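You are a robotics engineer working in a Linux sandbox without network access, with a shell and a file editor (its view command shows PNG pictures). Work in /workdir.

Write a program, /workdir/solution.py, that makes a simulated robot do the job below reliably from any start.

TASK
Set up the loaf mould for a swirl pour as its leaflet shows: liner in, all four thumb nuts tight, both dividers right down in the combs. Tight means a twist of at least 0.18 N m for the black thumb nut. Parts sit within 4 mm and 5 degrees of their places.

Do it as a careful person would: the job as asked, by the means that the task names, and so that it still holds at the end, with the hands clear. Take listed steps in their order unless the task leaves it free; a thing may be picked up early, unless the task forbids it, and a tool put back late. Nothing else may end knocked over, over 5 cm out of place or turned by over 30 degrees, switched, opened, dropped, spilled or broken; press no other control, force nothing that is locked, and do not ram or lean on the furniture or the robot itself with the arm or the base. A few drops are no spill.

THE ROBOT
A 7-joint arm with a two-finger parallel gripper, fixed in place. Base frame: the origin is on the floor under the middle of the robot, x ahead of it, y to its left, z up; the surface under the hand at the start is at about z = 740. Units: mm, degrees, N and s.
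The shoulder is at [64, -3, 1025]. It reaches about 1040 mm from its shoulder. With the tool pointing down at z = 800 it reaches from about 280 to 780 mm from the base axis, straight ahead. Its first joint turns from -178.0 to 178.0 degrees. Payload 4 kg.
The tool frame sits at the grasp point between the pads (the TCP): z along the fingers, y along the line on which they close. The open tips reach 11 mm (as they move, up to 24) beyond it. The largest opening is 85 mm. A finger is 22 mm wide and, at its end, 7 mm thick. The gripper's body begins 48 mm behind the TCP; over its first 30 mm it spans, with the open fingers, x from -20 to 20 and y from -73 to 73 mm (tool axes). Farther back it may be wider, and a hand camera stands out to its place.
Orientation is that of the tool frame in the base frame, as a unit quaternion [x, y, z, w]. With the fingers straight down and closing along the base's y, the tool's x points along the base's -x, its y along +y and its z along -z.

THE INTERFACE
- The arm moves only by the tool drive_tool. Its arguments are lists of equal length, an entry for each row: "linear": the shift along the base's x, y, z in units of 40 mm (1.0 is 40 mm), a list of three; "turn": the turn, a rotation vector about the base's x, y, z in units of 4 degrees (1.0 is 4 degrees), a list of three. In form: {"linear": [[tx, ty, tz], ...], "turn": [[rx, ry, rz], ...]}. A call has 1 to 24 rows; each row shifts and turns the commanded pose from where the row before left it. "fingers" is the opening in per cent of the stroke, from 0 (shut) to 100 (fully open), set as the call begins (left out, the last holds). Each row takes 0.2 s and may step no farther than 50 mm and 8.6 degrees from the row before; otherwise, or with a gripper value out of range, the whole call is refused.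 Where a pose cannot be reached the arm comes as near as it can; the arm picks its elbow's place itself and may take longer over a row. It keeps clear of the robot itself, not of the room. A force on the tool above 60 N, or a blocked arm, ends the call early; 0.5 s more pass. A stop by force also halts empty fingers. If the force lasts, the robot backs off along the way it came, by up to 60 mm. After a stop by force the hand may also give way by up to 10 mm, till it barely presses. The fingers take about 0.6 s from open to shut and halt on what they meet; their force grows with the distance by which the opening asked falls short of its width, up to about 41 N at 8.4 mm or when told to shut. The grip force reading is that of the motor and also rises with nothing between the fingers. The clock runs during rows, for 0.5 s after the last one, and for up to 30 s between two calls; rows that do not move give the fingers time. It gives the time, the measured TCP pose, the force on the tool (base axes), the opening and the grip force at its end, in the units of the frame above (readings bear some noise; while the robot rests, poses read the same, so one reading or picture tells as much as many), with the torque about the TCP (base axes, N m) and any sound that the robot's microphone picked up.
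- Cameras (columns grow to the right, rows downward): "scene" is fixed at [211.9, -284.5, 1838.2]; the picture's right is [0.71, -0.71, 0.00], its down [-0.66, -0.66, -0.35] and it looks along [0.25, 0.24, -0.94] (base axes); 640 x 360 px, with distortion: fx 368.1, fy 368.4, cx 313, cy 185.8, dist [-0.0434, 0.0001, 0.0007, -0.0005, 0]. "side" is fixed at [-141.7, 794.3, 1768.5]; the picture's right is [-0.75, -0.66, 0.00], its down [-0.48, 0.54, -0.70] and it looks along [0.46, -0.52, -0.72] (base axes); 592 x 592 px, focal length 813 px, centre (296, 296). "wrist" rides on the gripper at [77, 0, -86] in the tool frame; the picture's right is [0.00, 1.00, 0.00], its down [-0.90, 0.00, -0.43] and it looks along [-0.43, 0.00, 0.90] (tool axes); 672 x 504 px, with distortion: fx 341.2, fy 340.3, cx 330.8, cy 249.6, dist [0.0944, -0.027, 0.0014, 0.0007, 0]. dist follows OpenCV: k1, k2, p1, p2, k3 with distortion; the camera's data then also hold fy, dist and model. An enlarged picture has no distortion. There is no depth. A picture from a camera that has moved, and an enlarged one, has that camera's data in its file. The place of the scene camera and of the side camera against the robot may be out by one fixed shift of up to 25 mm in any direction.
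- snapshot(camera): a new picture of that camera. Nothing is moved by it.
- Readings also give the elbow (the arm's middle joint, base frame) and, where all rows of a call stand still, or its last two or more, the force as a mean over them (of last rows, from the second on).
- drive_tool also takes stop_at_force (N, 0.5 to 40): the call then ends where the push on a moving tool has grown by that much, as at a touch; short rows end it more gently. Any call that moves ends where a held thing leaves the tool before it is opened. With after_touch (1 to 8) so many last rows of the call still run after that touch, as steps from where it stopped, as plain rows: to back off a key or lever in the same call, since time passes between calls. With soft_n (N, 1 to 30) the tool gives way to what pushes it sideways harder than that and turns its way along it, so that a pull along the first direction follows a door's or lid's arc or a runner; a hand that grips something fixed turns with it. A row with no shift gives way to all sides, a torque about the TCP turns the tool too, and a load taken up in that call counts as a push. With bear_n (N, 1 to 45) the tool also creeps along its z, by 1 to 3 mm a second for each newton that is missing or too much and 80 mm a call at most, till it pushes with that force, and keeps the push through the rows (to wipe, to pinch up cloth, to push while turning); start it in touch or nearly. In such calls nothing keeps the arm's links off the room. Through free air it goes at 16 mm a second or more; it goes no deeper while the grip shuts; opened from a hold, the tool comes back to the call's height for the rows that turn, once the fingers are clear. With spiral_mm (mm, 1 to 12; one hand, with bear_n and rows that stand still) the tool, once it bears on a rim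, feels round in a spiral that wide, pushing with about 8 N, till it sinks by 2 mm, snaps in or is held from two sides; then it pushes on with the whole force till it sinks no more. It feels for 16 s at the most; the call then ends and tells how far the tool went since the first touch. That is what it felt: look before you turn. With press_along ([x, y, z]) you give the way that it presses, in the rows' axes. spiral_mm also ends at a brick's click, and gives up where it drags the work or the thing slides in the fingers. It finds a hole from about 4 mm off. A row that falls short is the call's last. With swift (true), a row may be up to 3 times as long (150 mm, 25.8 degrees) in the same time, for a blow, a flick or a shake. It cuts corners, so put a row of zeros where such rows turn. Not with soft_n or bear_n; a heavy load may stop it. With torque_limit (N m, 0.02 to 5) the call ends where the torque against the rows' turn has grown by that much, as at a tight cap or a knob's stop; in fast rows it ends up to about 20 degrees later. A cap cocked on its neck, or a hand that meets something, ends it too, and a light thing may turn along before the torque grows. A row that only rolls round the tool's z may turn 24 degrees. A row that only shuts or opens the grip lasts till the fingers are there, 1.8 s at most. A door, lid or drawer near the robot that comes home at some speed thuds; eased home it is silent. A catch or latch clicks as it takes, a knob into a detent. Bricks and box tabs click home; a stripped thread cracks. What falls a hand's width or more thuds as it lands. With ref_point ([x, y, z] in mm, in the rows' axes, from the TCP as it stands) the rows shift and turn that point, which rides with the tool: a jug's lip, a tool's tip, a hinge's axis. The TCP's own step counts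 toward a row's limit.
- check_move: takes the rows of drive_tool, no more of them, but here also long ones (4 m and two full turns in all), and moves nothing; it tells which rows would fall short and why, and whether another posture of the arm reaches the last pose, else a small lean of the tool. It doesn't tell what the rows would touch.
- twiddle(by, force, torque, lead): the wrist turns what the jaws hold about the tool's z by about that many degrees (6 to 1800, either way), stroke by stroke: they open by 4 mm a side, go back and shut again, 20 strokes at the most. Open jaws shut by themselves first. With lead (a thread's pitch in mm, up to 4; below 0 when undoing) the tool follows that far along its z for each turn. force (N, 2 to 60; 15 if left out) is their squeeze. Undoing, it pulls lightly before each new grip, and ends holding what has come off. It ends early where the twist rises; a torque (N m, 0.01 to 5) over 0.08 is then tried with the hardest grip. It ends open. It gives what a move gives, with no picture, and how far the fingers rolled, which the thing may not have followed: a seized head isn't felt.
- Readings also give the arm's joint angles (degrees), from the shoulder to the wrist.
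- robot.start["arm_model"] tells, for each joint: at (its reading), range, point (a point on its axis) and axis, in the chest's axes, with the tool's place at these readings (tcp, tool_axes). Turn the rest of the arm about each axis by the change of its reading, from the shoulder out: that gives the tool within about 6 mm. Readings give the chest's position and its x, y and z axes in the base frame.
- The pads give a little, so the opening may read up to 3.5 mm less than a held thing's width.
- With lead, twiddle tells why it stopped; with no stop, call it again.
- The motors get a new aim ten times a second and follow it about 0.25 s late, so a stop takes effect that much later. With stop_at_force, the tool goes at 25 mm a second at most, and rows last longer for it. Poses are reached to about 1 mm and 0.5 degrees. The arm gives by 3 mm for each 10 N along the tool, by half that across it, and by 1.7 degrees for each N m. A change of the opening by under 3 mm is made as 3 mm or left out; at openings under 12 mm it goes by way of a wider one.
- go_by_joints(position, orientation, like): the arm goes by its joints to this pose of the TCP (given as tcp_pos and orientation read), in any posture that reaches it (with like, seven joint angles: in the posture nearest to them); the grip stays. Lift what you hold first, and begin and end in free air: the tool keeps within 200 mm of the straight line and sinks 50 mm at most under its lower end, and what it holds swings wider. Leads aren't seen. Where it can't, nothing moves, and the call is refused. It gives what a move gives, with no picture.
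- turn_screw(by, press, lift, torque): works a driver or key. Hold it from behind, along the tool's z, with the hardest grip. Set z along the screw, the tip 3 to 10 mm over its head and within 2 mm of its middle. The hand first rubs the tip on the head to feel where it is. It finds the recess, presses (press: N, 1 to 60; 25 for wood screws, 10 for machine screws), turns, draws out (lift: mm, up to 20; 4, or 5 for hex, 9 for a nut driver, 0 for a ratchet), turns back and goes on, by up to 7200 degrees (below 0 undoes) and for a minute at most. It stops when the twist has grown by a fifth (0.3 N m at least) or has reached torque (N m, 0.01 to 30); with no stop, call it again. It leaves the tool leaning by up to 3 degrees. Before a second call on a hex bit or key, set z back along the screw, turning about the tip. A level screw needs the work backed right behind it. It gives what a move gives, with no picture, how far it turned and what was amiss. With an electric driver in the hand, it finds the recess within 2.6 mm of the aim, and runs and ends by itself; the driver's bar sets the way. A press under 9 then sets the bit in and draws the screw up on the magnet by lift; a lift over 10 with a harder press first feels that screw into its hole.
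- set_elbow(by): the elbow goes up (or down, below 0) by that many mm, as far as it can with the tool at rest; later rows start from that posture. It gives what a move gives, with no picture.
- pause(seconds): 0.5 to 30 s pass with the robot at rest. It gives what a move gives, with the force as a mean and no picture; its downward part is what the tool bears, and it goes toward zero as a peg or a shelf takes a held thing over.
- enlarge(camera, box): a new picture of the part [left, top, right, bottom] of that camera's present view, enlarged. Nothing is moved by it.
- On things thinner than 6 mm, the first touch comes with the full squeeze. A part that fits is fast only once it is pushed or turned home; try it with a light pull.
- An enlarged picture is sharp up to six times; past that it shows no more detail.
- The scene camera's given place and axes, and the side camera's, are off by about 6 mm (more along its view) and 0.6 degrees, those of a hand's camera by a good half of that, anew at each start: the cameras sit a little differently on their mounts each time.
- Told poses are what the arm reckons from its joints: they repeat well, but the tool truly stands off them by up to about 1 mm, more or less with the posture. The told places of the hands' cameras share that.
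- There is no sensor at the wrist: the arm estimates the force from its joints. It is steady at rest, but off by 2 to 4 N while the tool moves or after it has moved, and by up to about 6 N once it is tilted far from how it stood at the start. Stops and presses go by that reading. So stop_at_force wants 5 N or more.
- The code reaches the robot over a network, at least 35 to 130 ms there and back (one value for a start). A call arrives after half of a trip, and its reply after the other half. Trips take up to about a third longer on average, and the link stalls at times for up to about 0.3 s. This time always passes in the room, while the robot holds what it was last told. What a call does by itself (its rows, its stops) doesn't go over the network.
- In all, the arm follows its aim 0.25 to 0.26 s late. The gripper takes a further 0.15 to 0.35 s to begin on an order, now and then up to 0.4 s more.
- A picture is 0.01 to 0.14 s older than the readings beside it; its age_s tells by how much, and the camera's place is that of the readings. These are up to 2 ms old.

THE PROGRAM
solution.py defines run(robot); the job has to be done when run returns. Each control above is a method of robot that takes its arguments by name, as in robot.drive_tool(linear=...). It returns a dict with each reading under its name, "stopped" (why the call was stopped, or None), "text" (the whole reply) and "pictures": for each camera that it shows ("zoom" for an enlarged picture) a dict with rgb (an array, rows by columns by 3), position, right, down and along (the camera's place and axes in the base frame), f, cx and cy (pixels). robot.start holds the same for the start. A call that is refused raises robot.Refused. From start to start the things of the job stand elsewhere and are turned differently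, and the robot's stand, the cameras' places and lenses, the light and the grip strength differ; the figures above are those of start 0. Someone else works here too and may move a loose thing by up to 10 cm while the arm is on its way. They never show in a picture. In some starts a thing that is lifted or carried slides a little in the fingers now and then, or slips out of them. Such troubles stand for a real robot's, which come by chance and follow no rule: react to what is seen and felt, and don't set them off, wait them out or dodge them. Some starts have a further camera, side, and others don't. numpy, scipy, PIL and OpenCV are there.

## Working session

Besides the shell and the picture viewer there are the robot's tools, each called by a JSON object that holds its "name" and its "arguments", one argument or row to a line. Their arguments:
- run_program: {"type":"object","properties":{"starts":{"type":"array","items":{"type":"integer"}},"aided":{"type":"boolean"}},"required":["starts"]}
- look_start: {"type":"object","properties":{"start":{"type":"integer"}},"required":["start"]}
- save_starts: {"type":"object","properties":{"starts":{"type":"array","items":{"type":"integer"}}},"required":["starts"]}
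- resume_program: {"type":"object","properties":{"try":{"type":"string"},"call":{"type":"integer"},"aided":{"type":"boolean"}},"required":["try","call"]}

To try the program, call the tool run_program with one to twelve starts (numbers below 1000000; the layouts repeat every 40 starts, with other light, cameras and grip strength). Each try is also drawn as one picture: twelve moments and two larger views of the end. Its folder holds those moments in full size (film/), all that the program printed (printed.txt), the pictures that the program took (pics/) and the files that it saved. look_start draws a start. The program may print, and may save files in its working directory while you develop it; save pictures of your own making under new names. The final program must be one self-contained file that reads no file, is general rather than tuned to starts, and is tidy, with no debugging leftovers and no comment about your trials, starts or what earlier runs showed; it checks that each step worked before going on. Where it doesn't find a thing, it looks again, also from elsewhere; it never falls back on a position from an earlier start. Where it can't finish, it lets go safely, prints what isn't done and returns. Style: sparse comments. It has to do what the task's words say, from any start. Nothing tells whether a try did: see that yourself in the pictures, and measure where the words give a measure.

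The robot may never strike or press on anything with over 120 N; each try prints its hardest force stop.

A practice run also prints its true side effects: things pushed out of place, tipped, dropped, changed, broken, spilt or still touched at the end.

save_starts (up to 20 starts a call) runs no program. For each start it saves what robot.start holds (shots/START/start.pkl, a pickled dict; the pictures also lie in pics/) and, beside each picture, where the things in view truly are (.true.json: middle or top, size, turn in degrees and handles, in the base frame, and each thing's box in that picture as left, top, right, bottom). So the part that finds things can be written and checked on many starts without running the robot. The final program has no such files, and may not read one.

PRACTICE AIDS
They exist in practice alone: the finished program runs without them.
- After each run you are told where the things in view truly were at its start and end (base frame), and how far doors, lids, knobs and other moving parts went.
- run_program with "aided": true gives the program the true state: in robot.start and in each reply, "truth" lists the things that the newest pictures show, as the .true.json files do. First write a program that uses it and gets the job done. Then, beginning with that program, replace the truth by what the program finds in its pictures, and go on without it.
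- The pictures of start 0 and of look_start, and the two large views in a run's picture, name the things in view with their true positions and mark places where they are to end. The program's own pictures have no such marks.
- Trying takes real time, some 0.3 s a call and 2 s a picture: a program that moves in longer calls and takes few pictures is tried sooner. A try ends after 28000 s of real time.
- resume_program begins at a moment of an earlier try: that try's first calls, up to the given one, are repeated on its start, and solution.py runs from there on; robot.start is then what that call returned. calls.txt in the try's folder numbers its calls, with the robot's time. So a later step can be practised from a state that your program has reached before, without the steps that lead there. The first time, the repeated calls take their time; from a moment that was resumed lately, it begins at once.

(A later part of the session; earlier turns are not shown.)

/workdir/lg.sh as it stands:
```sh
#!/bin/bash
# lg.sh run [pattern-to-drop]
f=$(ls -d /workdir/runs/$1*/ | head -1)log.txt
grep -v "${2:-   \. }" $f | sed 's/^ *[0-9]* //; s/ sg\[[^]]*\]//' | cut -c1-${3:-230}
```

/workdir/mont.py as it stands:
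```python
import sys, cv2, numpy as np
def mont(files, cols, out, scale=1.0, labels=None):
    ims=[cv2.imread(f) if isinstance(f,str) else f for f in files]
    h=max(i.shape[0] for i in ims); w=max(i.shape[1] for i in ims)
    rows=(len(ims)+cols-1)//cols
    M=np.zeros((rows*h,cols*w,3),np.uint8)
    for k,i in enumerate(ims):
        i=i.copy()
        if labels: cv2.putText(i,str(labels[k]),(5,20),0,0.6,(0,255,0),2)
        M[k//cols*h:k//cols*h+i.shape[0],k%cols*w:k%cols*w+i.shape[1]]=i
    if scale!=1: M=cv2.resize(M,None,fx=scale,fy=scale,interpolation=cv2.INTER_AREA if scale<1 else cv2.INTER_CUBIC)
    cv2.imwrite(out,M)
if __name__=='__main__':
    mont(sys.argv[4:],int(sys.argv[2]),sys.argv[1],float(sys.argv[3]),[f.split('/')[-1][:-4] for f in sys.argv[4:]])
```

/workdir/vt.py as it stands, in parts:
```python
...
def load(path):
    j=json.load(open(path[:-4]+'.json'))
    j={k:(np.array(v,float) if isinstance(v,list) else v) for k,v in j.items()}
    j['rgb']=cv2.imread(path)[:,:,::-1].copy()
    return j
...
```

```bash
cd /workdir && cat e16.py; cat e15.py; ls runs | tail -20; ./lg.sh 030_start72 NOTHING 200 | head -80
```

```text
def around(job,c):
    views=[]
    for dx,dy in ((-70,-120),(70,-120),(0,0),(70,120),(-70,120)):
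        job.travel(job.arm.drawn_in(pointing_down((c[0]+dx,c[1]+dy,1040),0,22)))
        views.append(job.arm.look())
    return views
def drop(job,shape,place,rng):
    arm=job.arm; way=WAYS[shape]
    place=job.fetch(shape,place)
    T=job.above(place,max(way.entry+45,ROD_TOP+20+shape.size[2]-place[2,3]))
    z=CLEAR_Z+max(shape.size[2],25)
    up,over=[arm.drawn_in(at(P,(*P[:2,3],max(P[2,3],z)))) for P in (arm.pose,T)]
    poses=[arm.pose]
    for W in (up,over,T): poses+=arm.line(poses[-1],W,40)
    k=int(rng.integers(2,len(poses)))
    try:
        arm.rows(poses[1:k+1]); arm.least_gap=0
        arm.rows((poses[k+1:k+4]+[poses[-1]]*3)[:3] if k+3>=len(poses) else poses[k+1:k+4],fingers=float(min(100,(arm.gap+12)/.85)))
    except Slipped: pass
    job.held=None; arm.pause(2); arm.rise(60)
    c=(arm.pose[:2,3]+job.source[:2,3]*0+0); c[0]=np.clip(c[0]-20,420,580)
    views=around(job,c); tr=arm.robot.truth
    log('DROP',shape.name,k,len(poses),c,[v.n for v in views])
    pickle.dump(dict(shape=shape.name,c=c,views=[v.n for v in views],truth=tr,base=job.base,source=job.source,placed=[(s.name,T) for s,T in job.placed]),open(f'drop{_N[0]:04d}.pkl','wb'))
def run(robot):
    robot=Spy(robot); job=Job(robot); arm=job.arm
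    rng=np.random.default_rng(int(abs(robot.start['pictures']['wrist']['rgb'].astype(int).sum())))
    LW=lambda s: shift(0,s*WALL_Y,WALL_TOP)@rz(90+90*s)
    P={LONG:LW(1),SHORT:shift(DADO_X,0,69)@rz(90),LINER:shift(0,0,73),COMB:shift(ROD_X,0,83)@rz(-90),DIVIDER:shift(0,10,103)}
    steps=[lambda:job.long_wall(-1),lambda:job.long_wall(1),lambda:job.short_wall(-1),lambda:job.short_wall(1),job.liner,lambda:job.comb(-1),lambda:job.comb(1)]
    k,drops=[(0,[LONG,COMB,SHORT]),(1,[LONG,LINER,DIVIDER]),(2,[SHORT,LINER,DIVIDER]),(3,[SHORT,COMB,DIVIDER]),(4,[LINER,DIVIDER,COMB]),(5,[COMB,DIVIDER]),(0,[LONG,LINER,LONG]),(1,[LONG,COMB,SHORT])][rng.integers(8)]
    try:
        job.survey()
        for s in steps[:k]: s()
        for shape in drops:
            try: drop(job,shape,P[shape],rng)
            except Trouble as e: log('TROUBLE',repr(e))
    except (Trouble,Slipped) as e: log('TROUBLE',repr(e)); print(repr(e))
def run(robot):
    robot=Spy(robot); job=Job(robot); arm=job.arm
    try:
        job.survey(); job.long_wall(-1); job.long_wall(1); job.short_wall(-1); job.short_wall(1); job.liner(); job.comb(-1); job.comb(1)
        job.divider(-1); job.divider(1)
        for k in range(2):
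            shape,place=job.placed.pop(7)
            place=job.spanning(COMB, [(-10, -28, 0), (10, -28, 0)],[(-107, place[1,3]), (107, place[1,3])], 103)
            g=list(WAYS[DIVIDER].grasps()); T=job.base@place
            g=[x for x in g if arm.reaches(T@x)]; g=g[(k//2)%len(g)]
            if not job.take(DIVIDER,T,g): break
            job.set_in(place); job.let_go(16); fit=job.examine(DIVIDER,place)
            job.placed.append((DIVIDER,place))
            if not fit: break
    except (Trouble,Slipped) as e: log('TROUBLE',repr(e)); print(repr(e))
028_start42
028_start47
028_start50
028_start53
029_start25
029_start3
029_start45
029_start47
029_start50
029_start53
030_start61
030_start62
030_start64
030_start66
030_start68
030_start70
030_start72
030_start74
030_start76
030_start78
#2    . go_by 0  {} t 6.6 p 440.4 -60.2 1150.5 F -1.8 -0.1 -0.3 M 0.34 -0.08 -0.01 g 85.3 0.1 j -11 -8 3 100 -6 63 15
#4 base [619.30 -40.23 763.27 y93.05 t0.10] sh0.89/0.93/245
#5    . go_by 0  {} t 13.3 p 618.9 29.9 963.9 F -0.5 1.0 -1.5 M -0.15 -0.09 0.17 g 85.3 0.1 j 2 38 -2 68 1 74 86
#8    . go_by 0  {} t 16.8 p 619.7 -40.3 959.9 F 0.8 -0.1 0.1 M -0.11 0.17 0.27 g 85.3 0.1 j -19 44 1 64 -29 84 116
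#9    . drive 2 [ -0.79  -0.45 -46.62] {} t 17.8 p 618.6 -40.2 913.4 F 0.5 1.1 -0.8 M -0.03 0.04 0.33 g 85.3 0.1 j -20 47 0 68 -29 78 120
#12    . drive 2 [ 0.    0.   46.77] {} t 19.9 p 618.0 -40.4 960.6 F 1.3 1.7 -1.4 M -0.35 0.2 0.19 g 85.3 0.1 j -20 44 0 64 -29 83 116
#13    . go_by 0  {} t 26.9 p 618.9 69.3 963.4 F -0.2 0.2 0.5 M -0.07 -0.15 0.05 g 85.3 0.1 j 8 38 2 67 -1 75 -6
#16    . go_by 0  {} t 30.1 p 619.8 -150.8 963.2 F 0.3 0.9 -1.0 M -0.03 0.15 0.06 g 85.3 0.1 j -15 41 0 62 0 77 15
#19    . go_by 0  {} t 38.3 p 619.2 -40.1 960.4 F -1.4 0.1 -0.1 M 0.11 -0.29 0.15 g 85.3 0.1 j 12 41 2 70 29 77 -109
#20    . drive 2 [ -0.16  -0.75 -47.35] {} t 39.3 p 618.9 -40.8 912.9 F -0.8 1.2 -0.7 M -0.11 -0.05 0.21 g 85.3 0.0 j 12 44 2 74 30 72 -114
#23    . drive 2 [ 0.   0.  47.3] {} t 41.5 p 619.1 -40.9 959.6 F -2.2 -0.3 -0.6 M 0.0 -0.21 0.18 g 85.3 0.1 j 12 41 2 70 29 77 -110
#24    . go_by 0  {} t 43.9 p 619.2 -110.4 963.7 F 0.5 0.7 -0.4 M -0.09 0.12 0.11 g 85.3 0.1 j -11 39 0 65 0 76 -79
#26 cal [0.76 2.53 4.08][ 0.27 -0.23  0.04] [619.11 -39.22 760.17 y92.98 t0.04] 0.9816633922724296
#27    . go_by 0  {} t 48.3 p 560.2 290.3 1090.2 F -0.6 -0.4 1.5 M 0.12 -0.05 0.12 g 85.3 0.0 j 37 24 0 72 14 67 -41
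#30    . go_by 0  {} t 51.5 p 380.1 230.0 1090.4 F 1.3 -1.1 0.2 M 0.23 0.21 0.11 g 85.3 0.1 j 42 2 -4 100 14 66 -50
#32   cand long wall 11 0.79 [642.82 348.96 828.83 y-6.32 t0.08] sh0.94/0.91/151
#32   cand long wall 11 0.77 [648.20 398.63 828.77 y-6.32 t0.07] sh0.97/0.96/149
#32   cand long wall 11 0.42 [609.68 259.37 828.10 y173.85 t0.11] sh0.32/0.23/158
#32   cand long wall 11 0.41 [799.83 216.91 828.18 y86.59 t0.01] sh0.41/0.28/105
#32   cand long wall 11 0.37 [614.87 304.39 827.99 y-6.33 t0.15] sh0.35/0.32/157
#33    . go_by 0  {} t 64.4 p 597.8 353.8 960.1 F -0.2 -0.6 -1.2 M 0.09 -0.1 0.05 g 85.3 0.1 j 32 52 -2 41 2 87 139
#34    . drive 2 [ -0.03  -0.07 -56.85] {} t 65.4 p 598.7 353.5 903.0 F -1.5 0.9 0.2 M -0.28 -0.13 0.13 g 85.3 0.0 j 32 53 -3 49 2 78 140
#36 hover long wall [642.51 349.14 828.91 y-6.37 t0.08] sh0.99/0.99/69
#37    . drive 1 [ -0.62  -0.28 -39.56] {'fingers': 28.235294117647058} t 68.1 p 600.6 352.2 872.7 F -0.8 -3.1 9.4 M -0.23 -0.23 0.08 g 24.3 2.3 j 32 54 -3 52 3 74 139
#38    . drive 1 [ -3.02   1.52 -39.06] {'stop_at_force': 10} t 69.4 p 600.4 351.4 872.8 F -0.7 -2.6 1.1 M -0.11 0.1 -0.05 g 24.3 1.7 j 32 54 -3 52 4 73 138 stopped in row 1: the force on the tool cha
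#39    . drive 1 [0. 0. 0.] {'fingers': 28.235294117647058} t 70.2 p 599.8 351.1 873.6 F 0.4 -2.5 0.6 M -0.08 0.04 0.05 g 24.3 1.5 j 32 54 -4 52 3 74 139
#40    . drive 3 [-0.05  0.12 30.  ] {} t 71.4 p 598.6 353.2 901.9 F 0.3 0.4 -1.5 M 0.01 0.13 -0.08 g 24.0 0.1 j 32 53 -4 49 3 78 139
#41    . drive 2 [ 0.    0.   58.59] {} t 72.4 p 598.0 353.6 960.0 F -0.3 1.1 0.1 M -0.23 0.16 0.12 g 24.0 0.0 j 32 52 -4 41 4 87 139
#42    . go_by 0  {} t 82.3 p 560.2 289.9 1089.2 F -0.7 -1.2 0.3 M 0.22 0.1 0.12 g 24.0 0.1 j 38 24 2 73 13 66 -40
#45    . go_by 0  {} t 85.5 p 379.6 230.0 1089.6 F -0.2 0.2 -0.8 M 0.09 -0.07 -0.01 g 24.0 0.1 j 44 2 -2 99 14 67 -50
#47   cand long wall 11 0.76 [652.02 382.57 828.22 y-8.63 t0.09] sh0.89/0.87/148
#47   cand long wall 11 0.74 [659.48 431.88 828.29 y-8.59 t0.15] sh0.88/0.87/146
#47   cand long wall 11 0.48 [608.66 231.56 828.84 y-8.71 t0.04] sh0.40/0.21/119
#47   cand long wall 11 0.44 [620.03 321.61 828.00 y-9.39 t0.27] sh0.36/0.32/118
#47   cand long wall 11 0.41 [799.71 216.30 828.13 y86.58 t0.02] sh0.43/0.33/105
#48    . go_by 0  {} t 98.2 p 607.5 389.2 960.1 F 0.1 -0.9 -0.5 M 0.02 -0.11 0.06 g 24.0 0.1 j 35 58 -3 27 3 94 135
#49    . drive 2 [ -0.64  -0.48 -57.72] {} t 99.2 p 606.5 389.1 902.0 F 1.1 1.9 -0.4 M -0.3 0.09 0.09 g 24.0 0.1 j 35 58 -1 38 1 84 136
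#51 hover long wall [652.15 382.61 828.18 y-8.63 t0.09] sh1.00/1.00/75
#52    . drive 1 [  0.47   0.19 -39.68] {'fingers': 28.235294117647058} t 101.5 p 608.4 390.0 865.5 F -0.7 0.7 0.9 M -0.19 -0.07 0.01 g 24.0 0.0 j 35 60 -1 41 1 79 136
#53    . drive 1 [ -1.33  -0.91 -32.88] {'stop_at_force': 10} t 103.4 p 606.4 388.4 829.2 F -0.8 0.8 1.9 M -0.23 -0.11 0.02 g 24.0 0.0 j 35 62 -1 44 1 74 136
#54    . drive 1 [0. 0. 0.] {'fingers': 0.0} t 104.6 p 606.4 387.8 830.0 F 0.6 -2.0 1.5 M 0.02 0.05 -0.04 g 11.9 41.3 j 35 62 -1 44 2 74 136
#55    . drive 3 [ 0.  0. 30.] {} t 105.8 p 605.5 388.1 859.3 F -0.4 -0.4 -2.2 M 0.05 0.1 0.06 g 11.9 42.5 j 35 60 -2 42 2 78 136
#55 SAVE held0 55
#56    . drive 24 [  34.96 -299.37  102.96] {} t 111.2 p 641.7 87.5 962.1 F 0.2 0.3 -1.9 M -0.16 -0.02 0.17 g 11.9 41.4 j 23 44 33 61 -22 81 12
#57    . drive 13 [  18.73 -169.84   -3.5 ] {} t 114.4 p 661.0 -82.2 958.7 F 0.2 -0.2 -1.3 M -0.15 0.08 -0.03 g 11.9 42.0 j 13 51 52 57 -38 87 -58
#60    . drive 1 [2.62 7.15 0.01] {'stop_at_force': 10} t 116.5 p 664.1 -75.4 958.4 F 0.8 -0.4 -1.9 M -0.14 0.15 0.04 g 11.9 41.9 j 13 51 52 56 -38 87 -59
#63    . drive 1 [ -5.43 -13.75   0.6 ] {'stop_at_force': 10} t 118.9 p 658.4 -89.3 959.7 F 1.4 0.7 -2.0 M -0.24 0.27 0.2 g 11.9 41.8 j 12 50 52 57 -38 87 -58
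#65 size long wall grip [-46.17   0.03  -2.39][ -2.47   1.52 179.82] 0.77/0.77/273 TRUTH [-0.3 -0.3  0.1] tilt 0/1.8 yaw 93.0
#65   mould [0.15 0.21 0.18][-0.04  0.01 -0.05] 1.00/285
#66    . drive 1 [-19.78   4.39  -1.28] {} t 124.1 p 638.5 -84.1 958.0 F -1.1 -0.5 -1.0 M -0.06 -0.23 -0.08 g 11.9 42.1 j 14 47 52 64 -38 84 -55
#67    . drive 24 [  0.17  -0.39 -94.21] {'stop_at_force': 8} t 129.5 p 638.7 -85.0 864.4 F 0.5 -0.8 -0.8 M 0.04 0.05 0.19 g 11.9 41.5 j 14 53 50 73 -42 72 -50
#68    . drive 9 [  0.04   0.36 -35.93] {'stop_at_force': 8} t 131.9 p 638.7 -83.0 839.0 F -1.2 0.0 1.1 M 0.0 -0.13 0.02 g 11.9 41.6 j 15 54 49 75 -43 69 -50 stopped in row 9: the force on the tool ch
#68 ledge 0.16614206060840786
#69    . drive 1 [ 0.03 -1.62  6.01] {} t 132.7 p 638.1 -85.8 844.8 F 0.7 1.8 -1.2 M -0.22 0.12 0.13 g 11.9 42.3 j 14 54 49 74 -42 70 -50
#70    . drive 1 [22.6   2.3   0.21] {'stop_at_force': 12} t 134.4 p 660.4 -83.5 845.1 F -0.1 0.9 -1.0 M -0.19 0.23 0.02 g 11.9 41.8 j 13 56 48 68 -42 72 -52
#73    . drive 1 [2.56 7.17 0.21] {'stop_at_force': 10} t 136.6 p 663.1 -76.8 845.7 F -0.9 1.1 -1.8 M -0.32 -0.06 -0.01 g 11.9 42.4 j 13 56 48 68 -42 72 -53
#76    . drive 1 [ -5.12 -14.08  -0.62] {'stop_at_force': 10} t 138.9 p 658.2 -90.8 844.8 F -2.2 -0.7 -2.9 M -0.21 -0.21 0.12 g 11.9 42.3 j 12 56 48 69 -42 72 -52
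#78 size long wall grip [-46.76   0.17  -1.85][ -2.49   0.26 179.74] 0.85/0.76/234 TRUTH [-1.1  0.1 -1.4] tilt 1/1.1 yaw 93.0
#78   mould [ 0.25 -0.25  0.15][-0.    0.01  0.  ] 1.00/206
#78 REL [-6.68  2.58 14.41][-0.94  0.5  -0.11]
#79    . drive 1 [ 2.34  6.81 -2.83] {} t 144.5 p 660.3 -83.6 841.4 F -2.1 0.3 -1.5 M -0.25 -0.25 0.13 g 11.9 41.7 j 12 57 48 67 -42 73 -53
#80    . drive 4 [  0.24  -0.2  -13.33] {'stop_at_force': 8} t 145.9 p 661.0 -83.6 831.0 F -1.7 0.4 2.4 M -0.24 -0.11 0.09 g 11.9 41.6 j 12 58 47 67 -42 72 -53
#80 height 0.5071532578781444
#81    . drive 1 [0. 0. 0.] {'fingers': 28.235294117647058} t 148.0 p 661.0 -83.6 830.9 F -0.7 -0.3 -0.6 M -0.01 -0.16 0.17 g 24.0 0.0 j 12 58 47 68 -42 72 -53
#82    . drive 3 [-0.03 -0.55 29.99] {} t 149.2 p 660.5 -85.1 859.2 F -0.7 1.0 0.5 M -0.04 -0.09 0.04 g 24.0 0.0 j 12 56 48 66 -41 75 -54
#83    . drive 4 [64.9   3.67 70.11] {'fingers': 100} t 150.6 p 726.0 -81.4 928.4 F -1.5 -0.8 -1.3 M 0.03 -0.13 0.07 g 85.3 0.0 j 4 61 46 34 -40 94 -66
#86    . drive 5 [-130.23   -7.43    0.15] {'fingers': 100} t 154.2 p 596.3 -89.6 929.5 F 0.9 0.1 -0.2 M 0.16 0.28 0.19 g 85.3 0.0 j 16 44 51 77 -35 76 -51
#88   mould [-0.32  0.25 -0.04][0.01 0.01 0.02] 0.83/254
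#88 placed long wall [ 0.01 -0.13  0.28][-0.72 -0.02  0.11] [658.48 -37.05 829.73 y93.06 t0.72] sh1.00/1.00/137 TRUTH [-1.   0.  -1.2] tilt 0/0.7 yaw 93.0
#88 SAVE done1 88
#89    . drive 1 [ 0.    0.   30.42] {} t 156.3 p 596.5 -88.4 960.3 F -1.5 -1.0 -0.4 M 0.16 -0.08 0.07 g 85.3 0.0 j 16 43 53 74 -35 80 -52
#90    . go_by 0  {} t 159.6 p 561.0 290.1 1090.1 F -1.8 -0.7 0.3 M 0.13 -0.22 0.01 g 85.3 0.1 j 37 24 1 72 14 67 -40
#93    . go_by 0  {} t 162.8 p 380.1 229.6 1090.9 F 0.5 -2.6 0.6 M 0.41 0.09 0.22 g 85.3 0.1 j 42 2 -3 99 14 66 -50
#95   cand long wall 11 0.70 [662.33 443.44 827.73 y-8.83 t0.33] sh0.88/0.84/138
#95   cand long wall 11 0.42 [800.03 216.79 828.15 y86.60 t0.02] sh0.42/0.30/105
#95   cand long wall 11 0.37 [587.19 257.29 828.11 y-7.95 t0.14] sh0.30/0.28/164
#95   cand long wall 11 0.37 [675.74 280.87 828.24 y-10.06 t0.03] sh0.27/0.18/143
#95   cand long wall 11 0.35 [669.04 108.13 828.20 y-87.08 t0.01] sh0.39/0.35/103
#95 TROUBLE Trouble('the long wall is out of reach')
```

```bash
cd /workdir && ls runs/030_start72 | grep -v "view\|jpg" ; cat runs/030_start72/printed.txt | head; grep -l "SLIPPED\|Slipped\|left the tool" runs/*/log.txt; cat tru.py; cat st.py; cat ld.py
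```

```text
calls.txt
film
film.png
log.txt
pics
printed.txt
solution.py
st_done1.pkl
st_held0.pkl
Trouble('the long wall is out of reach')
runs/026_start25/log.txt
runs/026_start3/log.txt
runs/027_start25/log.txt
runs/027_start45/log.txt
runs/027_start47/log.txt
runs/028_start47/log.txt
runs/028_start50/log.txt
runs/028_start53/log.txt
runs/029_start25/log.txt
runs/029_start45/log.txt
runs/029_start47/log.txt
runs/030_start70/log.txt
import json
def truth(s):
    T={}
    for c in ['scene','wrist','side']:
        try: t=json.load(open(f'/workdir/shots/{s}/pics/000_{c}.true.json'))['things']
        except: continue
        for x in t:
            k=(x['name'],tuple(x['centre']))
            if k not in T: T[k]=x
    return list(T.values())
import sys,re,glob
for d in sorted(glob.glob(f'runs/{sys.argv[1]}_start*'),key=lambda s:int(s.split('start')[1])):
    out=[]; 
    for l in open(d+'/log.txt'):
        w=l.split()[2:]
        if not w: continue
        if w[0]=='hover' and w[1][0].isalpha(): out.append('|'+w[1][:2].upper())
        elif w[0]=='plan': out.append('|n')
        elif w[0]=='lay': out.append('flip')
        elif w[0]=='height': out.append((w[1][0] if len(w)>2 else '')+f'{float(w[-1]):.0f}')
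        elif w[0]=='placed':
            m=re.search(r'sh([\d.]+)',l); out.append('=' if float(m.group(1))>.6 else '=?'+m.group(1))
        elif w[0] in('SLIPPED','TROUBLE','REFUSED','ASKEW','DROP'): out.append(w[0])
        elif w[0]=='turned' and len(sys.argv)>2: out.append(f"t{w[2][1:]}:{float(w[3]):.0f}"+('!' if 'torque' in l else ''))
    print(d.split('start')[1],' '.join(out))
import pickle,glob,time
for f in sorted(glob.glob('/workdir/src/[a-z]_*.py')): exec(compile(open(f).read(),f,'exec'))
np.set_printoptions(precision=2,suppress=True,linewidth=200)
from mont import mont
def pz(T): return f'[{T[0,3]:.2f} {T[1,3]:.2f} {T[2,3]:.2f} y{yaw_of(T):.2f} t{tilt_of(T):.2f}]'
def logviews(s):
    log,T=pickle.load(open(f'/workdir/runs/005_start{s}/log.pkl','rb'))
    x=pickle.load(open(f'/workdir/v/cal{s}.pkl','rb'))
    return {t:View(p,85,frame(x[6:9],x[9:12])) for t,st,p in log},T
def mkview(d):
    v=View.__new__(View); v.__dict__.update(d); return v
def shrink(v,k):
    w=mkview(v.__dict__); w.rgb=cv2.resize(v.rgb,None,fx=k,fy=k,interpolation=cv2.INTER_AREA); w.f=v.f*k; w.centre=(v.centre+.5)*k-.5; return w
def crop(fit,k=0,size=150,S=300):
    view,pts,pix,nor=fit.marks[k]
    c=view.project(apply(fit.T,(0,0,-6))); r=norm(view.project(apply(fit.T,(0,0,-6))+22*view.cam[:3,0])-c); sc=S/(2*r)
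    M=np.float32([[sc,0,S/2-sc*c[0]],[0,sc,S/2-sc*c[1]]])
    im=cv2.warpAffine(view.rgb[...,::-1].copy(),M,(S,S),flags=cv2.INTER_CUBIC)
    q=view.project(apply(fit.T,pts)); e=((q-pix)*nor).sum(1)
    for a,x in zip(q,e): cv2.circle(im,tuple(np.rint(((a-c)*sc+S/2)*16).astype(int).tolist()),24,(0,255,0) if abs(x)<.8 else (0,0,255),-1,cv2.LINE_AA,4)
    return im
import re,json,os
def getview(d,n):
    v=mkview(pickle.load(open(f'{d}/view{n:04d}.pkl','rb')))
    k=sorted(glob.glob(f'{d}/view*.pkl')).index(f'{d}/view{n:04d}.pkl')
    f=sorted([g for g in glob.glob(f'{d}/pics/*.png') if int(g.split('/')[-1].split('_')[0])>1],key=lambda g:int(g.split('/')[-1].split('_')[0]))
    v.rgb=cv2.imread(f[k])[...,::-1].copy(); return v
def sizes(pat='runs/02[78]_*'):
    for d in sorted(glob.glob(pat)):
        for l in open(d+'/log.txt'):
            m=re.search(r'#(\d+) size (.*) grip \[(.*?)\]\[(.*?)\].*TRUTH \[(.*?)\] tilt (\d+)',l)
            if m: yield d,int(m[1]),m[2],np.array(m[3].split(),float),np.array(m[4].split(),float),np.array(m[5].split(),float),int(m[6])
```

```bash
cd /workdir && for f in $(grep -l "SLIPPED\|Slipped\|left the tool" runs/*/log.txt); do echo == $f; grep -B2 "SLIPPED\|Slipped" $f | sed 's/^ *[0-9]* //; s/ M [-0-9. ]* g / g /; s/ j [-0-9 ]*/ /' | cut -c1-190 | head -8; done
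```

```text
== runs/026_start25/log.txt
== runs/026_start3/log.txt
== runs/027_start25/log.txt
#48 SAVE held0 48
#49    . drive 16 [  -1.2  -326.75   90.31] {} t 75.8 p 551.7 189.7 962.3 F -1.9 -0.2 1.4 g 0.0 19.1 heard: thud stopped in row 6: the held thing left the tool; the commande
#49 SLIPPED long wall
== runs/027_start45/log.txt
#71 SAVE held1 71
#72    . drive 16 [ -37.7  -450.73   91.05] {} t 118.6 p 567.5 257.6 962.9 F -0.4 1.2 -0.4 g 0.0 30.1 stopped in row 4: the held thing left the tool; the commande
#72 SLIPPED long wall
--
#447    . drive 4 [-19.97  20.08 151.13] {} t 1018.3 p 588.8 -543.3 960.1 F -1.3 0.2 -0.5 g 27.5 41.7 
#448    . go_by 0  {} t 1019.9 p 633.8 -471.7 962.9 F 1.3 2.1 -1.0 g 0.0 32.5 heard: thud stopped: the held thing left the tool; the commanded pose is
#448 SLIPPED nut
== runs/027_start47/log.txt
#177 SAVE held3 177
#178    . drive 8 [-109.35 -114.06   90.96] {} t 266.5 p 620.3 235.3 954.2 F 2.4 0.6 -0.4 g 0.0 23.2 stopped in row 4: the held thing left the tool; the commande
#178 SLIPPED short wall
== runs/028_start47/log.txt
#148 SAVE held3 148
#149    . drive 8 [-109.15 -114.89   95.44] {} t 227.8 p 578.3 191.4 953.2 F 2.1 0.7 0.2 g 0.0 25.0 heard: thud stopped in row 6: the held thing left the tool; the commande
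#149 SLIPPED short wall
== runs/028_start50/log.txt
#79 SAVE held1 79
#80    . drive 17 [-124.72 -465.03   94.98] {} t 124.9 p 569.8 345.0 963.6 F -0.6 0.6 -0.9 g 0.0 33.4 heard: thud stopped in row 5: the held thing left the tool; the commande
#80 SLIPPED long wall
== runs/028_start53/log.txt
#148    . drive 1 [ 0.05  0.02 -1.99] {} t 223.0 p 422.3 43.5 907.1 F -1.6 0.0 0.0 g 12.0 45.2 
#149    . drive 19 [ -0.42  -0.18 -75.29] {'stop_at_force': 8} t 225.5 p 421.8 43.4 865.6 F -1.0 1.0 -0.1 g 0.0 35.8 stopped in row 11: the held thing left the tool; the command
#149 SLIPPED short wall
== runs/029_start25/log.txt
#58    . drive 2 [-21.22  -7.94  -9.3 ] {} t 85.9 p 530.2 -77.0 933.6 F -2.5 -0.4 -1.5 g 11.9 24.7 
#59    . drive 24 [ -0.28  -0.07 -93.61] {'stop_at_force': 8} t 88.0 p 530.2 -77.0 899.3 F -0.6 -0.3 -1.8 g 0.0 18.2 stopped in row 9: the held thing left the tool; the commande
#59 SLIPPED long wall
== runs/029_start45/log.txt
#327 SAVE held6 327
#328    . drive 16 [-63.58 461.53 121.91] {} t 489.2 p 623.2 -441.8 911.4 F 0.2 1.2 0.0 g 0.0 17.4 stopped in row 4: the held thing left the tool; the commande
#328 SLIPPED comb
== runs/029_start47/log.txt
#293   mould [ 0.28 -0.3  -0.44][0.03 0.   0.06] 0.58/52
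#294    . drive 2 [  0.58   4.71 -42.9 ] {'stop_at_force': 12} t 412.0 p 564.5 49.7 931.4 F 0.7 -0.4 2.7 g 0.0 24.3 stopped in row 2: the held thing left the tool; the commande
#294 SLIPPED liner
== runs/030_start70/log.txt
#137    . drive 1 [0. 0. 0.] {'fingers': 0.0} t 212.3 p 411.5 170.5 824.4 F 0.3 0.4 -0.1 g 11.8 28.0 
#138    . drive 3 [ 0.  0. 30.] {} t 213.6 p 412.0 170.4 854.5 F 1.7 0.1 -2.7 g 0.0 22.5 stopped in row 3: the held thing left the tool; the commande
#138 SLIPPED short wall
```

```bash
cd /workdir && cat > t10.py <<'E'
import pickle,glob,numpy as np
np.set_printoptions(precision=0,suppress=True)
N={'long wall':'long mould','short wall':'short mould','liner':'liner','comb':'comb','divider':'divider'}
for f in sorted(glob.glob('runs/030*/drop*.pkl')):
    d=pickle.load(open(f,'rb')); th=d['truth']; th=th['things'] if isinstance(th,dict) else th
    print(f[9:],d['shape'],d['c'],len(d['placed']),d['base'][:2,3])
    for x in th:
        if N[d['shape']] in x['name']: print('     ',{k:v for k,v in x.items() if k in('centre','tilt','yaw','size')})
print(th[0])
E
python3 t10.py | sed "s/'//g" | cut -c1-200
```

```text
start61/drop0059.pkl long wall [420. -45.] 0 [458. -34.]
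      {centre: [515.0, 402.0, 789.0], size: [290.0, 12.0, 77.0], yaw: -7.0, tilt: 0}
      {centre: [433.0, 51.0, 798.0], size: [290.0, 12.0, 77.0], yaw: -72.0, tilt: 0}
start61/drop0092.pkl comb [ 420. -186.] 0 [458. -34.]
      {centre: [400.0, -277.0, 799.0], size: [51.0, 144.0, 14.0], yaw: -90.0, tilt: 32}
      {centre: [549.0, -370.0, 758.0], size: [51.0, 144.0, 14.0], yaw: -87.0, tilt: 0}
start61/drop0125.pkl short wall [427.  91.] 0 [458. -34.]
      {centre: [645.0, 5.0, 746.0], size: [12.0, 74.0, 69.0], yaw: 116.0, tilt: 90}
      {centre: [556.0, 203.0, 785.0], size: [12.0, 74.0, 69.0], yaw: -97.0, tilt: 0}
start64/drop0107.pkl long wall [ 506. -114.] 1 [559. -65.]
      {centre: [530.0, -69.0, 793.0], size: [290.0, 12.0, 77.0], yaw: -82.0, tilt: 16}
      {centre: [599.0, -60.0, 790.0], size: [290.0, 12.0, 77.0], yaw: 98.0, tilt: 0}
start64/drop0140.pkl liner [ 547. -263.] 1 [559. -65.]
      {centre: [553.0, -269.0, 793.0], size: [77.0, 245.0, 73.0], yaw: -106.0, tilt: 13}
start64/drop0173.pkl divider [556.  98.] 1 [559. -65.]
      {centre: [546.0, 263.0, 801.0], size: [223.0, 3.0, 100.0], yaw: -2.0, tilt: 2}
      {centre: [498.0, 139.0, 825.0], size: [223.0, 3.0, 100.0], yaw: -18.0, tilt: 84}
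start66/drop0157.pkl short wall [493.  -7.] 2 [ 504. -130.]
      {centre: [518.0, -8.0, 798.0], size: [12.0, 74.0, 69.0], yaw: -98.0, tilt: 5}
      {centre: [563.0, 101.0, 785.0], size: [12.0, 74.0, 69.0], yaw: -96.0, tilt: 0}
start66/drop0190.pkl liner [ 514. -164.] 2 [ 504. -130.]
      {centre: [506.0, -131.0, 799.0], size: [77.0, 245.0, 73.0], yaw: 174.0, tilt: 5}
start66/drop0223.pkl divider [ 480. -118.] 2 [ 504. -130.]
      {centre: [509.0, 206.0, 801.0], size: [223.0, 3.0, 100.0], yaw: -5.0, tilt: 2}
      {centre: [372.0, -45.0, 741.0], size: [223.0, 3.0, 100.0], yaw: -100.0, tilt: 90}
start68/drop0059.pkl long wall [485.  20.] 0 [ 517. -177.]
      {centre: [477.0, 240.0, 789.0], size: [290.0, 12.0, 77.0], yaw: 3.0, tilt: 0}
      {centre: [493.0, 58.0, 829.0], size: [290.0, 12.0, 77.0], yaw: -31.0, tilt: 115}
start68/drop0092.pkl liner [ 506. -323.] 0 [ 517. -177.]
      {centre: [481.0, -374.0, 793.0], size: [77.0, 245.0, 73.0], yaw: -106.0, tilt: 11}
start68/drop0125.pkl long wall [ 468. -106.] 0 [ 517. -177.]
      {centre: [456.0, -11.0, 844.0], size: [290.0, 12.0, 77.0], yaw: -51.0, tilt: 24}
      {centre: [520.0, 35.0, 802.0], size: [290.0, 12.0, 77.0], yaw: -20.0, tilt: 178}
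start70/drop0290.pkl comb [420. -74.] 5 [451. -76.]
      {centre: [416.0, -136.0, 840.0], size: [51.0, 144.0, 14.0], yaw: -92.0, tilt: 0}
      {centre: [513.0, -417.0, 758.0], size: [51.0, 144.0, 14.0], yaw: -88.0, tilt: 0}
start70/drop0323.pkl divider [444. -30.] 5 [451. -76.]
      {centre: [493.0, 258.0, 801.0], size: [223.0, 3.0, 100.0], yaw: -7.0, tilt: 2}
      {centre: [423.0, 76.0, 833.0], size: [223.0, 3.0, 100.0], yaw: -35.0, tilt: 48}
start74/drop0059.pkl long wall [ 466. -158.] 0 [ 515. -150.]
      {centre: [553.0, 287.0, 789.0], size: [290.0, 12.0, 77.0], yaw: 2.0, tilt: 0}
      {centre: [496.0, -70.0, 798.0], size: [290.0, 12.0, 77.0], yaw: -68.0, tilt: 0}
start74/drop0092.pkl comb [490. -50.] 0 [ 515. -150.]
      {centre: [524.0, -90.0, 820.0], size: [51.0, 144.0, 14.0], yaw: -76.0, tilt: 56}
      {centre: [607.0, -491.0, 758.0], size: [51.0, 144.0, 14.0], yaw: -91.0, tilt: 0}
start74/drop0125.pkl short wall [490. -26.] 0 [ 515. -150.]
      {centre: [515.0, -7.0, 795.0], size: [12.0, 74.0, 69.0], yaw: -94.0, tilt: 16}
      {centre: [624.0, 96.0, 785.0], size: [12.0, 74.0, 69.0], yaw: -88.0, tilt: 0}
start78/drop0161.pkl short wall [558.  51.] 2 [583. -72.]
      {centre: [593.0, 103.0, 768.0], size: [12.0, 74.0, 69.0], yaw: -97.0, tilt: 89}
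      {centre: [640.0, 153.0, 785.0], size: [12.0, 74.0, 69.0], yaw: -98.0, tilt: 0}
start78/drop0194.pkl liner [ 545. -148.] 2 [583. -72.]
      {centre: [583.0, -181.0, 796.0], size: [77.0, 245.0, 73.0], yaw: 180.0, tilt: 0}
start78/drop0227.pkl divider [564. -58.] 2 [583. -72.]
      {centre: [587.0, 257.0, 801.0], size: [223.0, 3.0, 100.0], yaw: -7.0, tilt: 2}
      {centre: [547.0, 66.0, 832.0], size: [223.0, 3.0, 100.0], yaw: -58.0, tilt: 36}
{name: grooved mould base, centre: [584.0, -71.0, 798.0], size: [330.0, 150.0, 117.0], yaw: -90.0, tilt: 0, foot_top_z: [740.0, 857.0]}
```

```bash
cd /workdir && python3 st.py 030; python3 st.py 029; python3 st.py 028; ./lg.sh 030_start62 NOTHING 200 | grep -v "cand\|go_by" | sed 's/ M [-0-9. ]* g / g /' | sed -n 8,48p
```

```text
61 |LO DROP |CO DROP |SH DROP
62 |LO 10 s6 s5 p5 = |LO ASKEW |LO ASKEW |LO 24 s17 s16 ASKEW |LO 16 s15 ASKEW TROUBLE
64 |LO 2 p2 = |LO DROP |LI DROP |DI DROP
66 |LO 1 = |LO -0 = |SH DROP |LI DROP |DI DROP
68 |LO DROP |LI DROP |LO DROP
70 |LO 4 p1 = |LO 3 p3 = |SH SLIPPED |SH -0 = |SH 0 = |LI 9 = |CO DROP |DI DROP
72 |LO |LO 1 = TROUBLE
74 |LO DROP |CO DROP |SH DROP
76 |LO ASKEW |LO |LO |LO ASKEW TROUBLE
78 |LO 1 = |LO 1 = |SH DROP |LI DROP |DI DROP
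3 |LO -2 = |LO -1 = |LO -2 = |LO -2 = |SH -0 = |SH -0 = |LI 10 = |CO -0 = |CO 27 s7 s-2 = |DI 2 p3 = |DI 3 p3 = |DI 3 p3 = |DI
25 |LO SLIPPED |LO -3 = |LO TROUBLE
45 |LO -0 = |LO -2 = |LO 3 p3 = |SH -0 = |SH 66 s-2 = |LI 9 = |CO 8 s-1 = |CO SLIPPED |CO -0 = |DI 25 3 p2 = |DI 3 p2 = |DI 23 26 26 25 28 31 30 TROUBLE
47 |LO 0 = |LO 5 p5 = |LO 7 s2 p2 = |SH 1 = |SH 64 s64 -0 = |LI SLIPPED TROUBLE
50 |LO 0 = |LO -1 = |SH 52 p25 |SH TROUBLE
53 |LO -0 = |LO 0 = |SH 0 = |SH -0 = |LI 9 = |CO |CO -0 = |CO -0 = |DI 2 p2 = |DI 6 3 p3 = |DI 63 2 = |DI
3 |LO -0 = |LO -0 = |SH -0 = |SH -1 = |LI 10 = |CO -0 = |CO -0 = |DI 3 p3 = |DI 51 21 20 21 21 21 21 TROUBLE
22 |LO -0 = |LO -0 = |SH 0 = |SH 0 = |LI 8 = |CO 0 = |CO |CO 7 s-1 = |DI 2 p3 = |DI |DI |DI |DI 3 p3 = |DI 2 p2 = |DI
25 |LO 0 = |LO 0 = |SH 0 = |SH -0 = |LI 10 = |CO 3 s-1 = |CO 7 s2 s-2 = |DI 21 21 20 21 21 20 21 TROUBLE
29 |LO -0 = |LO 3 p3 = |LO 0 = |SH -0 = |SH -0 = |LI 9 = |CO 0 = |CO 3 s-1 = |DI 3 p3 = |DI 2 = |DI 2 p2 = |DI 2 p2 = |DI 3 p2 = |DI
42 |LO -0 = |LO 2 p0 = |SH 0 = |SH -0 = |LI 9 = |CO -1 = |CO 7 s-1 = |DI 2 p2 = |DI 2 p2 = |DI 3 p3 = |DI 3 p3 = |DI 2 p2 = |DI 3 p2 =
47 |LO -0 = |LO -0 = |SH -1 = |SH SLIPPED TROUBLE
50 |LO -0 = |LO SLIPPED |LO 0 = |SH 73 s70 s67 s64 s61 p53 |SH TROUBLE
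53 |LO -1 = |LO -1 = |SH 0 = |SH SLIPPED |SH |SH |SH |SH |SH |SH TROUBLE
#36 hover long wall [526.95 255.18 827.80 y4.75 t0.07] sh0.97/0.89/66
#37    . drive 2 [  0.    -0.31 -40.23] {'fingers': 28.235294117647058} t 61.6 p 570.3 258.5 862.2 F -0.5 0.3 -0.5 g 24.0 0.0 j 27 45 0 74 1 62 -22
#38    . drive 1 [  0.1    0.19 -29.53] {'stop_at_force': 10} t 63.3 p 570.1 258.4 832.4 F -0.6 -0.8 1.1 g 24.0 0.0 j 26 47 -1 76 0 57 -22
#39    . drive 1 [0. 0. 0.] {'fingers': 0.0} t 64.5 p 570.2 258.4 832.7 F -0.6 -0.9 1.3 g 12.0 35.0 j 26 47 -1 76 0 57 -22
#40    . drive 3 [ 0.  0. 30.] {} t 65.8 p 570.3 258.8 862.5 F 0.3 -0.2 -2.5 g 12.0 35.0 j 26 45 -1 74 0 61 -22
#40 SAVE held0 40
#41    . drive 15 [   3.92 -335.1    95.55] {} t 69.3 p 574.9 -77.2 957.7 F 0.5 -0.8 -2.7 g 12.0 34.9 j -20 34 -19 78 11 70 87
#44    . drive 1 [-3.33 -6.85  0.01] {'stop_at_force': 10} t 71.2 p 571.8 -83.8 958.7 F 1.3 2.0 -2.1 g 12.0 34.5 j -20 34 -19 78 11 70 88
#47    . drive 1 [ 6.58 13.56  0.28] {'stop_at_force': 10} t 73.5 p 578.1 -69.7 958.4 F -0.1 -1.3 -2.5 g 12.0 35.4 j -19 34 -19 77 11 70 86
#49 size long wall grip [-44.28   0.61 -10.27][ 0.36 -2.65 -0.15] 0.85/0.82/123 TRUTH [-2.1  0.4  6. ] tilt 0/2.6 yaw 87.0
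#49   mould [-0.2  -0.11  0.13][ 0.12 -0.02 -0.03] 1.00/297
#50    . drive 1 [-23.76  -7.5   -1.99] {} t 79.2 p 554.1 -78.1 956.2 F 1.7 -0.4 -1.6 g 12.0 34.3 j -19 31 -18 84 13 66 86
#51    . drive 24 [  0.21   0.7  -93.5 ] {'stop_at_force': 8} t 84.6 p 553.8 -77.7 862.6 F 0.6 -0.4 -1.2 g 12.0 35.2 j -18 38 -16 91 16 53 82
#52    . drive 7 [  0.58   0.51 -27.17] {'stop_at_force': 8} t 86.8 p 554.8 -77.9 841.6 F 1.4 0.0 0.4 g 12.0 34.6 j -18 39 -16 92 16 50 82 stopped in row 7: the force on the tool chan
#52 ledge -4.201318449035085
#53    . drive 1 [-0.45  0.64  6.  ] {} t 87.5 p 554.2 -76.3 848.0 F -1.1 -0.3 -2.5 g 12.0 34.7 j -18 39 -16 92 16 51 82
#54    . drive 1 [22.13 -1.97 -0.39] {'stop_at_force': 12} t 89.0 p 576.2 -78.3 846.4 F -1.9 0.1 -1.5 g 12.0 34.1 j -17 41 -16 87 16 53 83
#57    . drive 1 [-3.31 -6.85  0.25] {'stop_at_force': 10} t 90.9 p 572.9 -85.2 846.9 F 0.8 0.1 -2.0 g 12.0 35.3 j -18 41 -16 88 16 53 83
#60    . drive 1 [ 6.33 13.95 -1.05] {'stop_at_force': 10} t 93.2 p 579.2 -71.6 845.9 F -0.5 -1.6 -3.0 g 12.0 34.8 j -16 42 -16 87 16 54 82
#62 size long wall grip [-44.53  -0.02  -5.38][ 1.29 -3.77  0.11] 0.82/0.80/156 TRUTH [-2.4 -0.3 -0.2] tilt 0/1.9 yaw 87.0
#62   mould [-0.01 -0.1  -0.22][-0.01  0.01  0.01] 1.00/198
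#62 REL [ 6.79 -2.96 13.71][ 1.02 -1.58  0.11]
#63    . drive 1 [-3.23 -6.57 -2.94] {} t 98.3 p 576.2 -78.0 844.1 F 1.5 0.4 -2.2 g 12.0 34.6 j -16 41 -15 89 17 51 81
#64    . drive 4 [ -0.42  -0.17 -15.04] {'stop_at_force': 8} t 99.5 p 576.7 -78.5 841.4 F -0.4 -0.2 0.6 g 12.0 34.5 j -16 41 -15 89 17 51 81 stopped in row 3: the force on the tool cha
#64 height 10.157317417478382
#65    . drive 3 [0. 0. 0.] {'bear_n': 12, 'press_along': [0, 0, -1], 'spiral_mm': 3} t 105.9 p 573.2 -85.2 836.0 F 0.5 0.0 0.6 g 12.0 35.0 j -16 41 -14 90 18 50 80 the tool went sin
#65 height spiral 5.583994137781957
#66    . drive 3 [0. 0. 0.] {'bear_n': 12, 'press_along': [0, 0, -1], 'spiral_mm': 3} t 123.1 p 571.8 -87.2 835.4 F 4.2 -1.9 5.1 g 12.0 35.0 j -16 41 -15 91 19 48 80 the tool went s
#66 height spiral 5.228605706045883
#67    . drive 20 [0. 0. 0.] {'bear_n': 18, 'press_along': [0, 0, -1]} t 127.6 p 572.3 -87.3 835.1 F 0.4 -0.5 17.0 g 12.0 35.4 j -16 41 -14 90 19 49 80
#67 height push 4.929040345206758
#68    . drive 1 [0. 0. 0.] {'fingers': 28.235294117647058} t 129.2 p 572.1 -87.3 835.1 F 0.7 0.7 -0.6 g 24.4 0.2 j -16 41 -15 90 19 49 80
#69    . drive 3 [-0.83  2.61 29.88] {} t 130.3 p 568.2 -83.6 855.1 F -0.2 -0.9 -2.1 g 24.4 0.1 j -16 39 -15 90 18 52 80
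#70    . drive 4 [-64.91   3.06  71.99] {'fingers': 100} t 131.8 p 502.9 -81.1 926.7 F 1.8 0.5 -0.5 g 85.2 0.1 j -20 26 -18 98 15 56 83
#73    . drive 5 [130.21  -6.47   3.82] {'fingers': 100} t 134.4 p 633.5 -86.6 930.3 F -1.0 -0.5 -1.2 g 85.2 0.1 j -14 42 -16 68 16 71 84
#75   mould [-0.41  0.68 -0.24][ 0.01  0.   -0.04] 0.77/238
#75 placed long wall [1.07 0.37 4.28][-0.21  1.7  -0.01] [573.19 -120.66 832.11 y87.34 t1.71] sh0.70/0.56/109 TRUTH [-11.3   0.8   1. ] tilt 2/1.7 yaw 87.0
#76    . drive 1 [ 0.    0.   30.18] {} t 136.4 p 633.3 -86.8 961.3 F 1.1 -0.5 -0.9 g 85.2 0.1 j -14 41 -17 65 16 75 85
#78    . drive 2 [ -0.21  -1.65 -51.48] {} t 146.2 p 571.3 -167.3 908.9 F 0.4 0.1 -0.2 g 85.2 0.0 j -16 37 2 80 0 63 -75
#80 hover long wall [572.85 -124.10 832.31 y87.37 t1.74] sh0.87/0.63/67
#81    . drive 2 [ -0.41  -0.82 -40.89] {'fingers': 28.235294117647058} t 148.7 p 570.2 -167.9 867.5 F -0.1 0.0 0.0 g 23.6 0.1 j -16 40 2 83 0 57 -75
```

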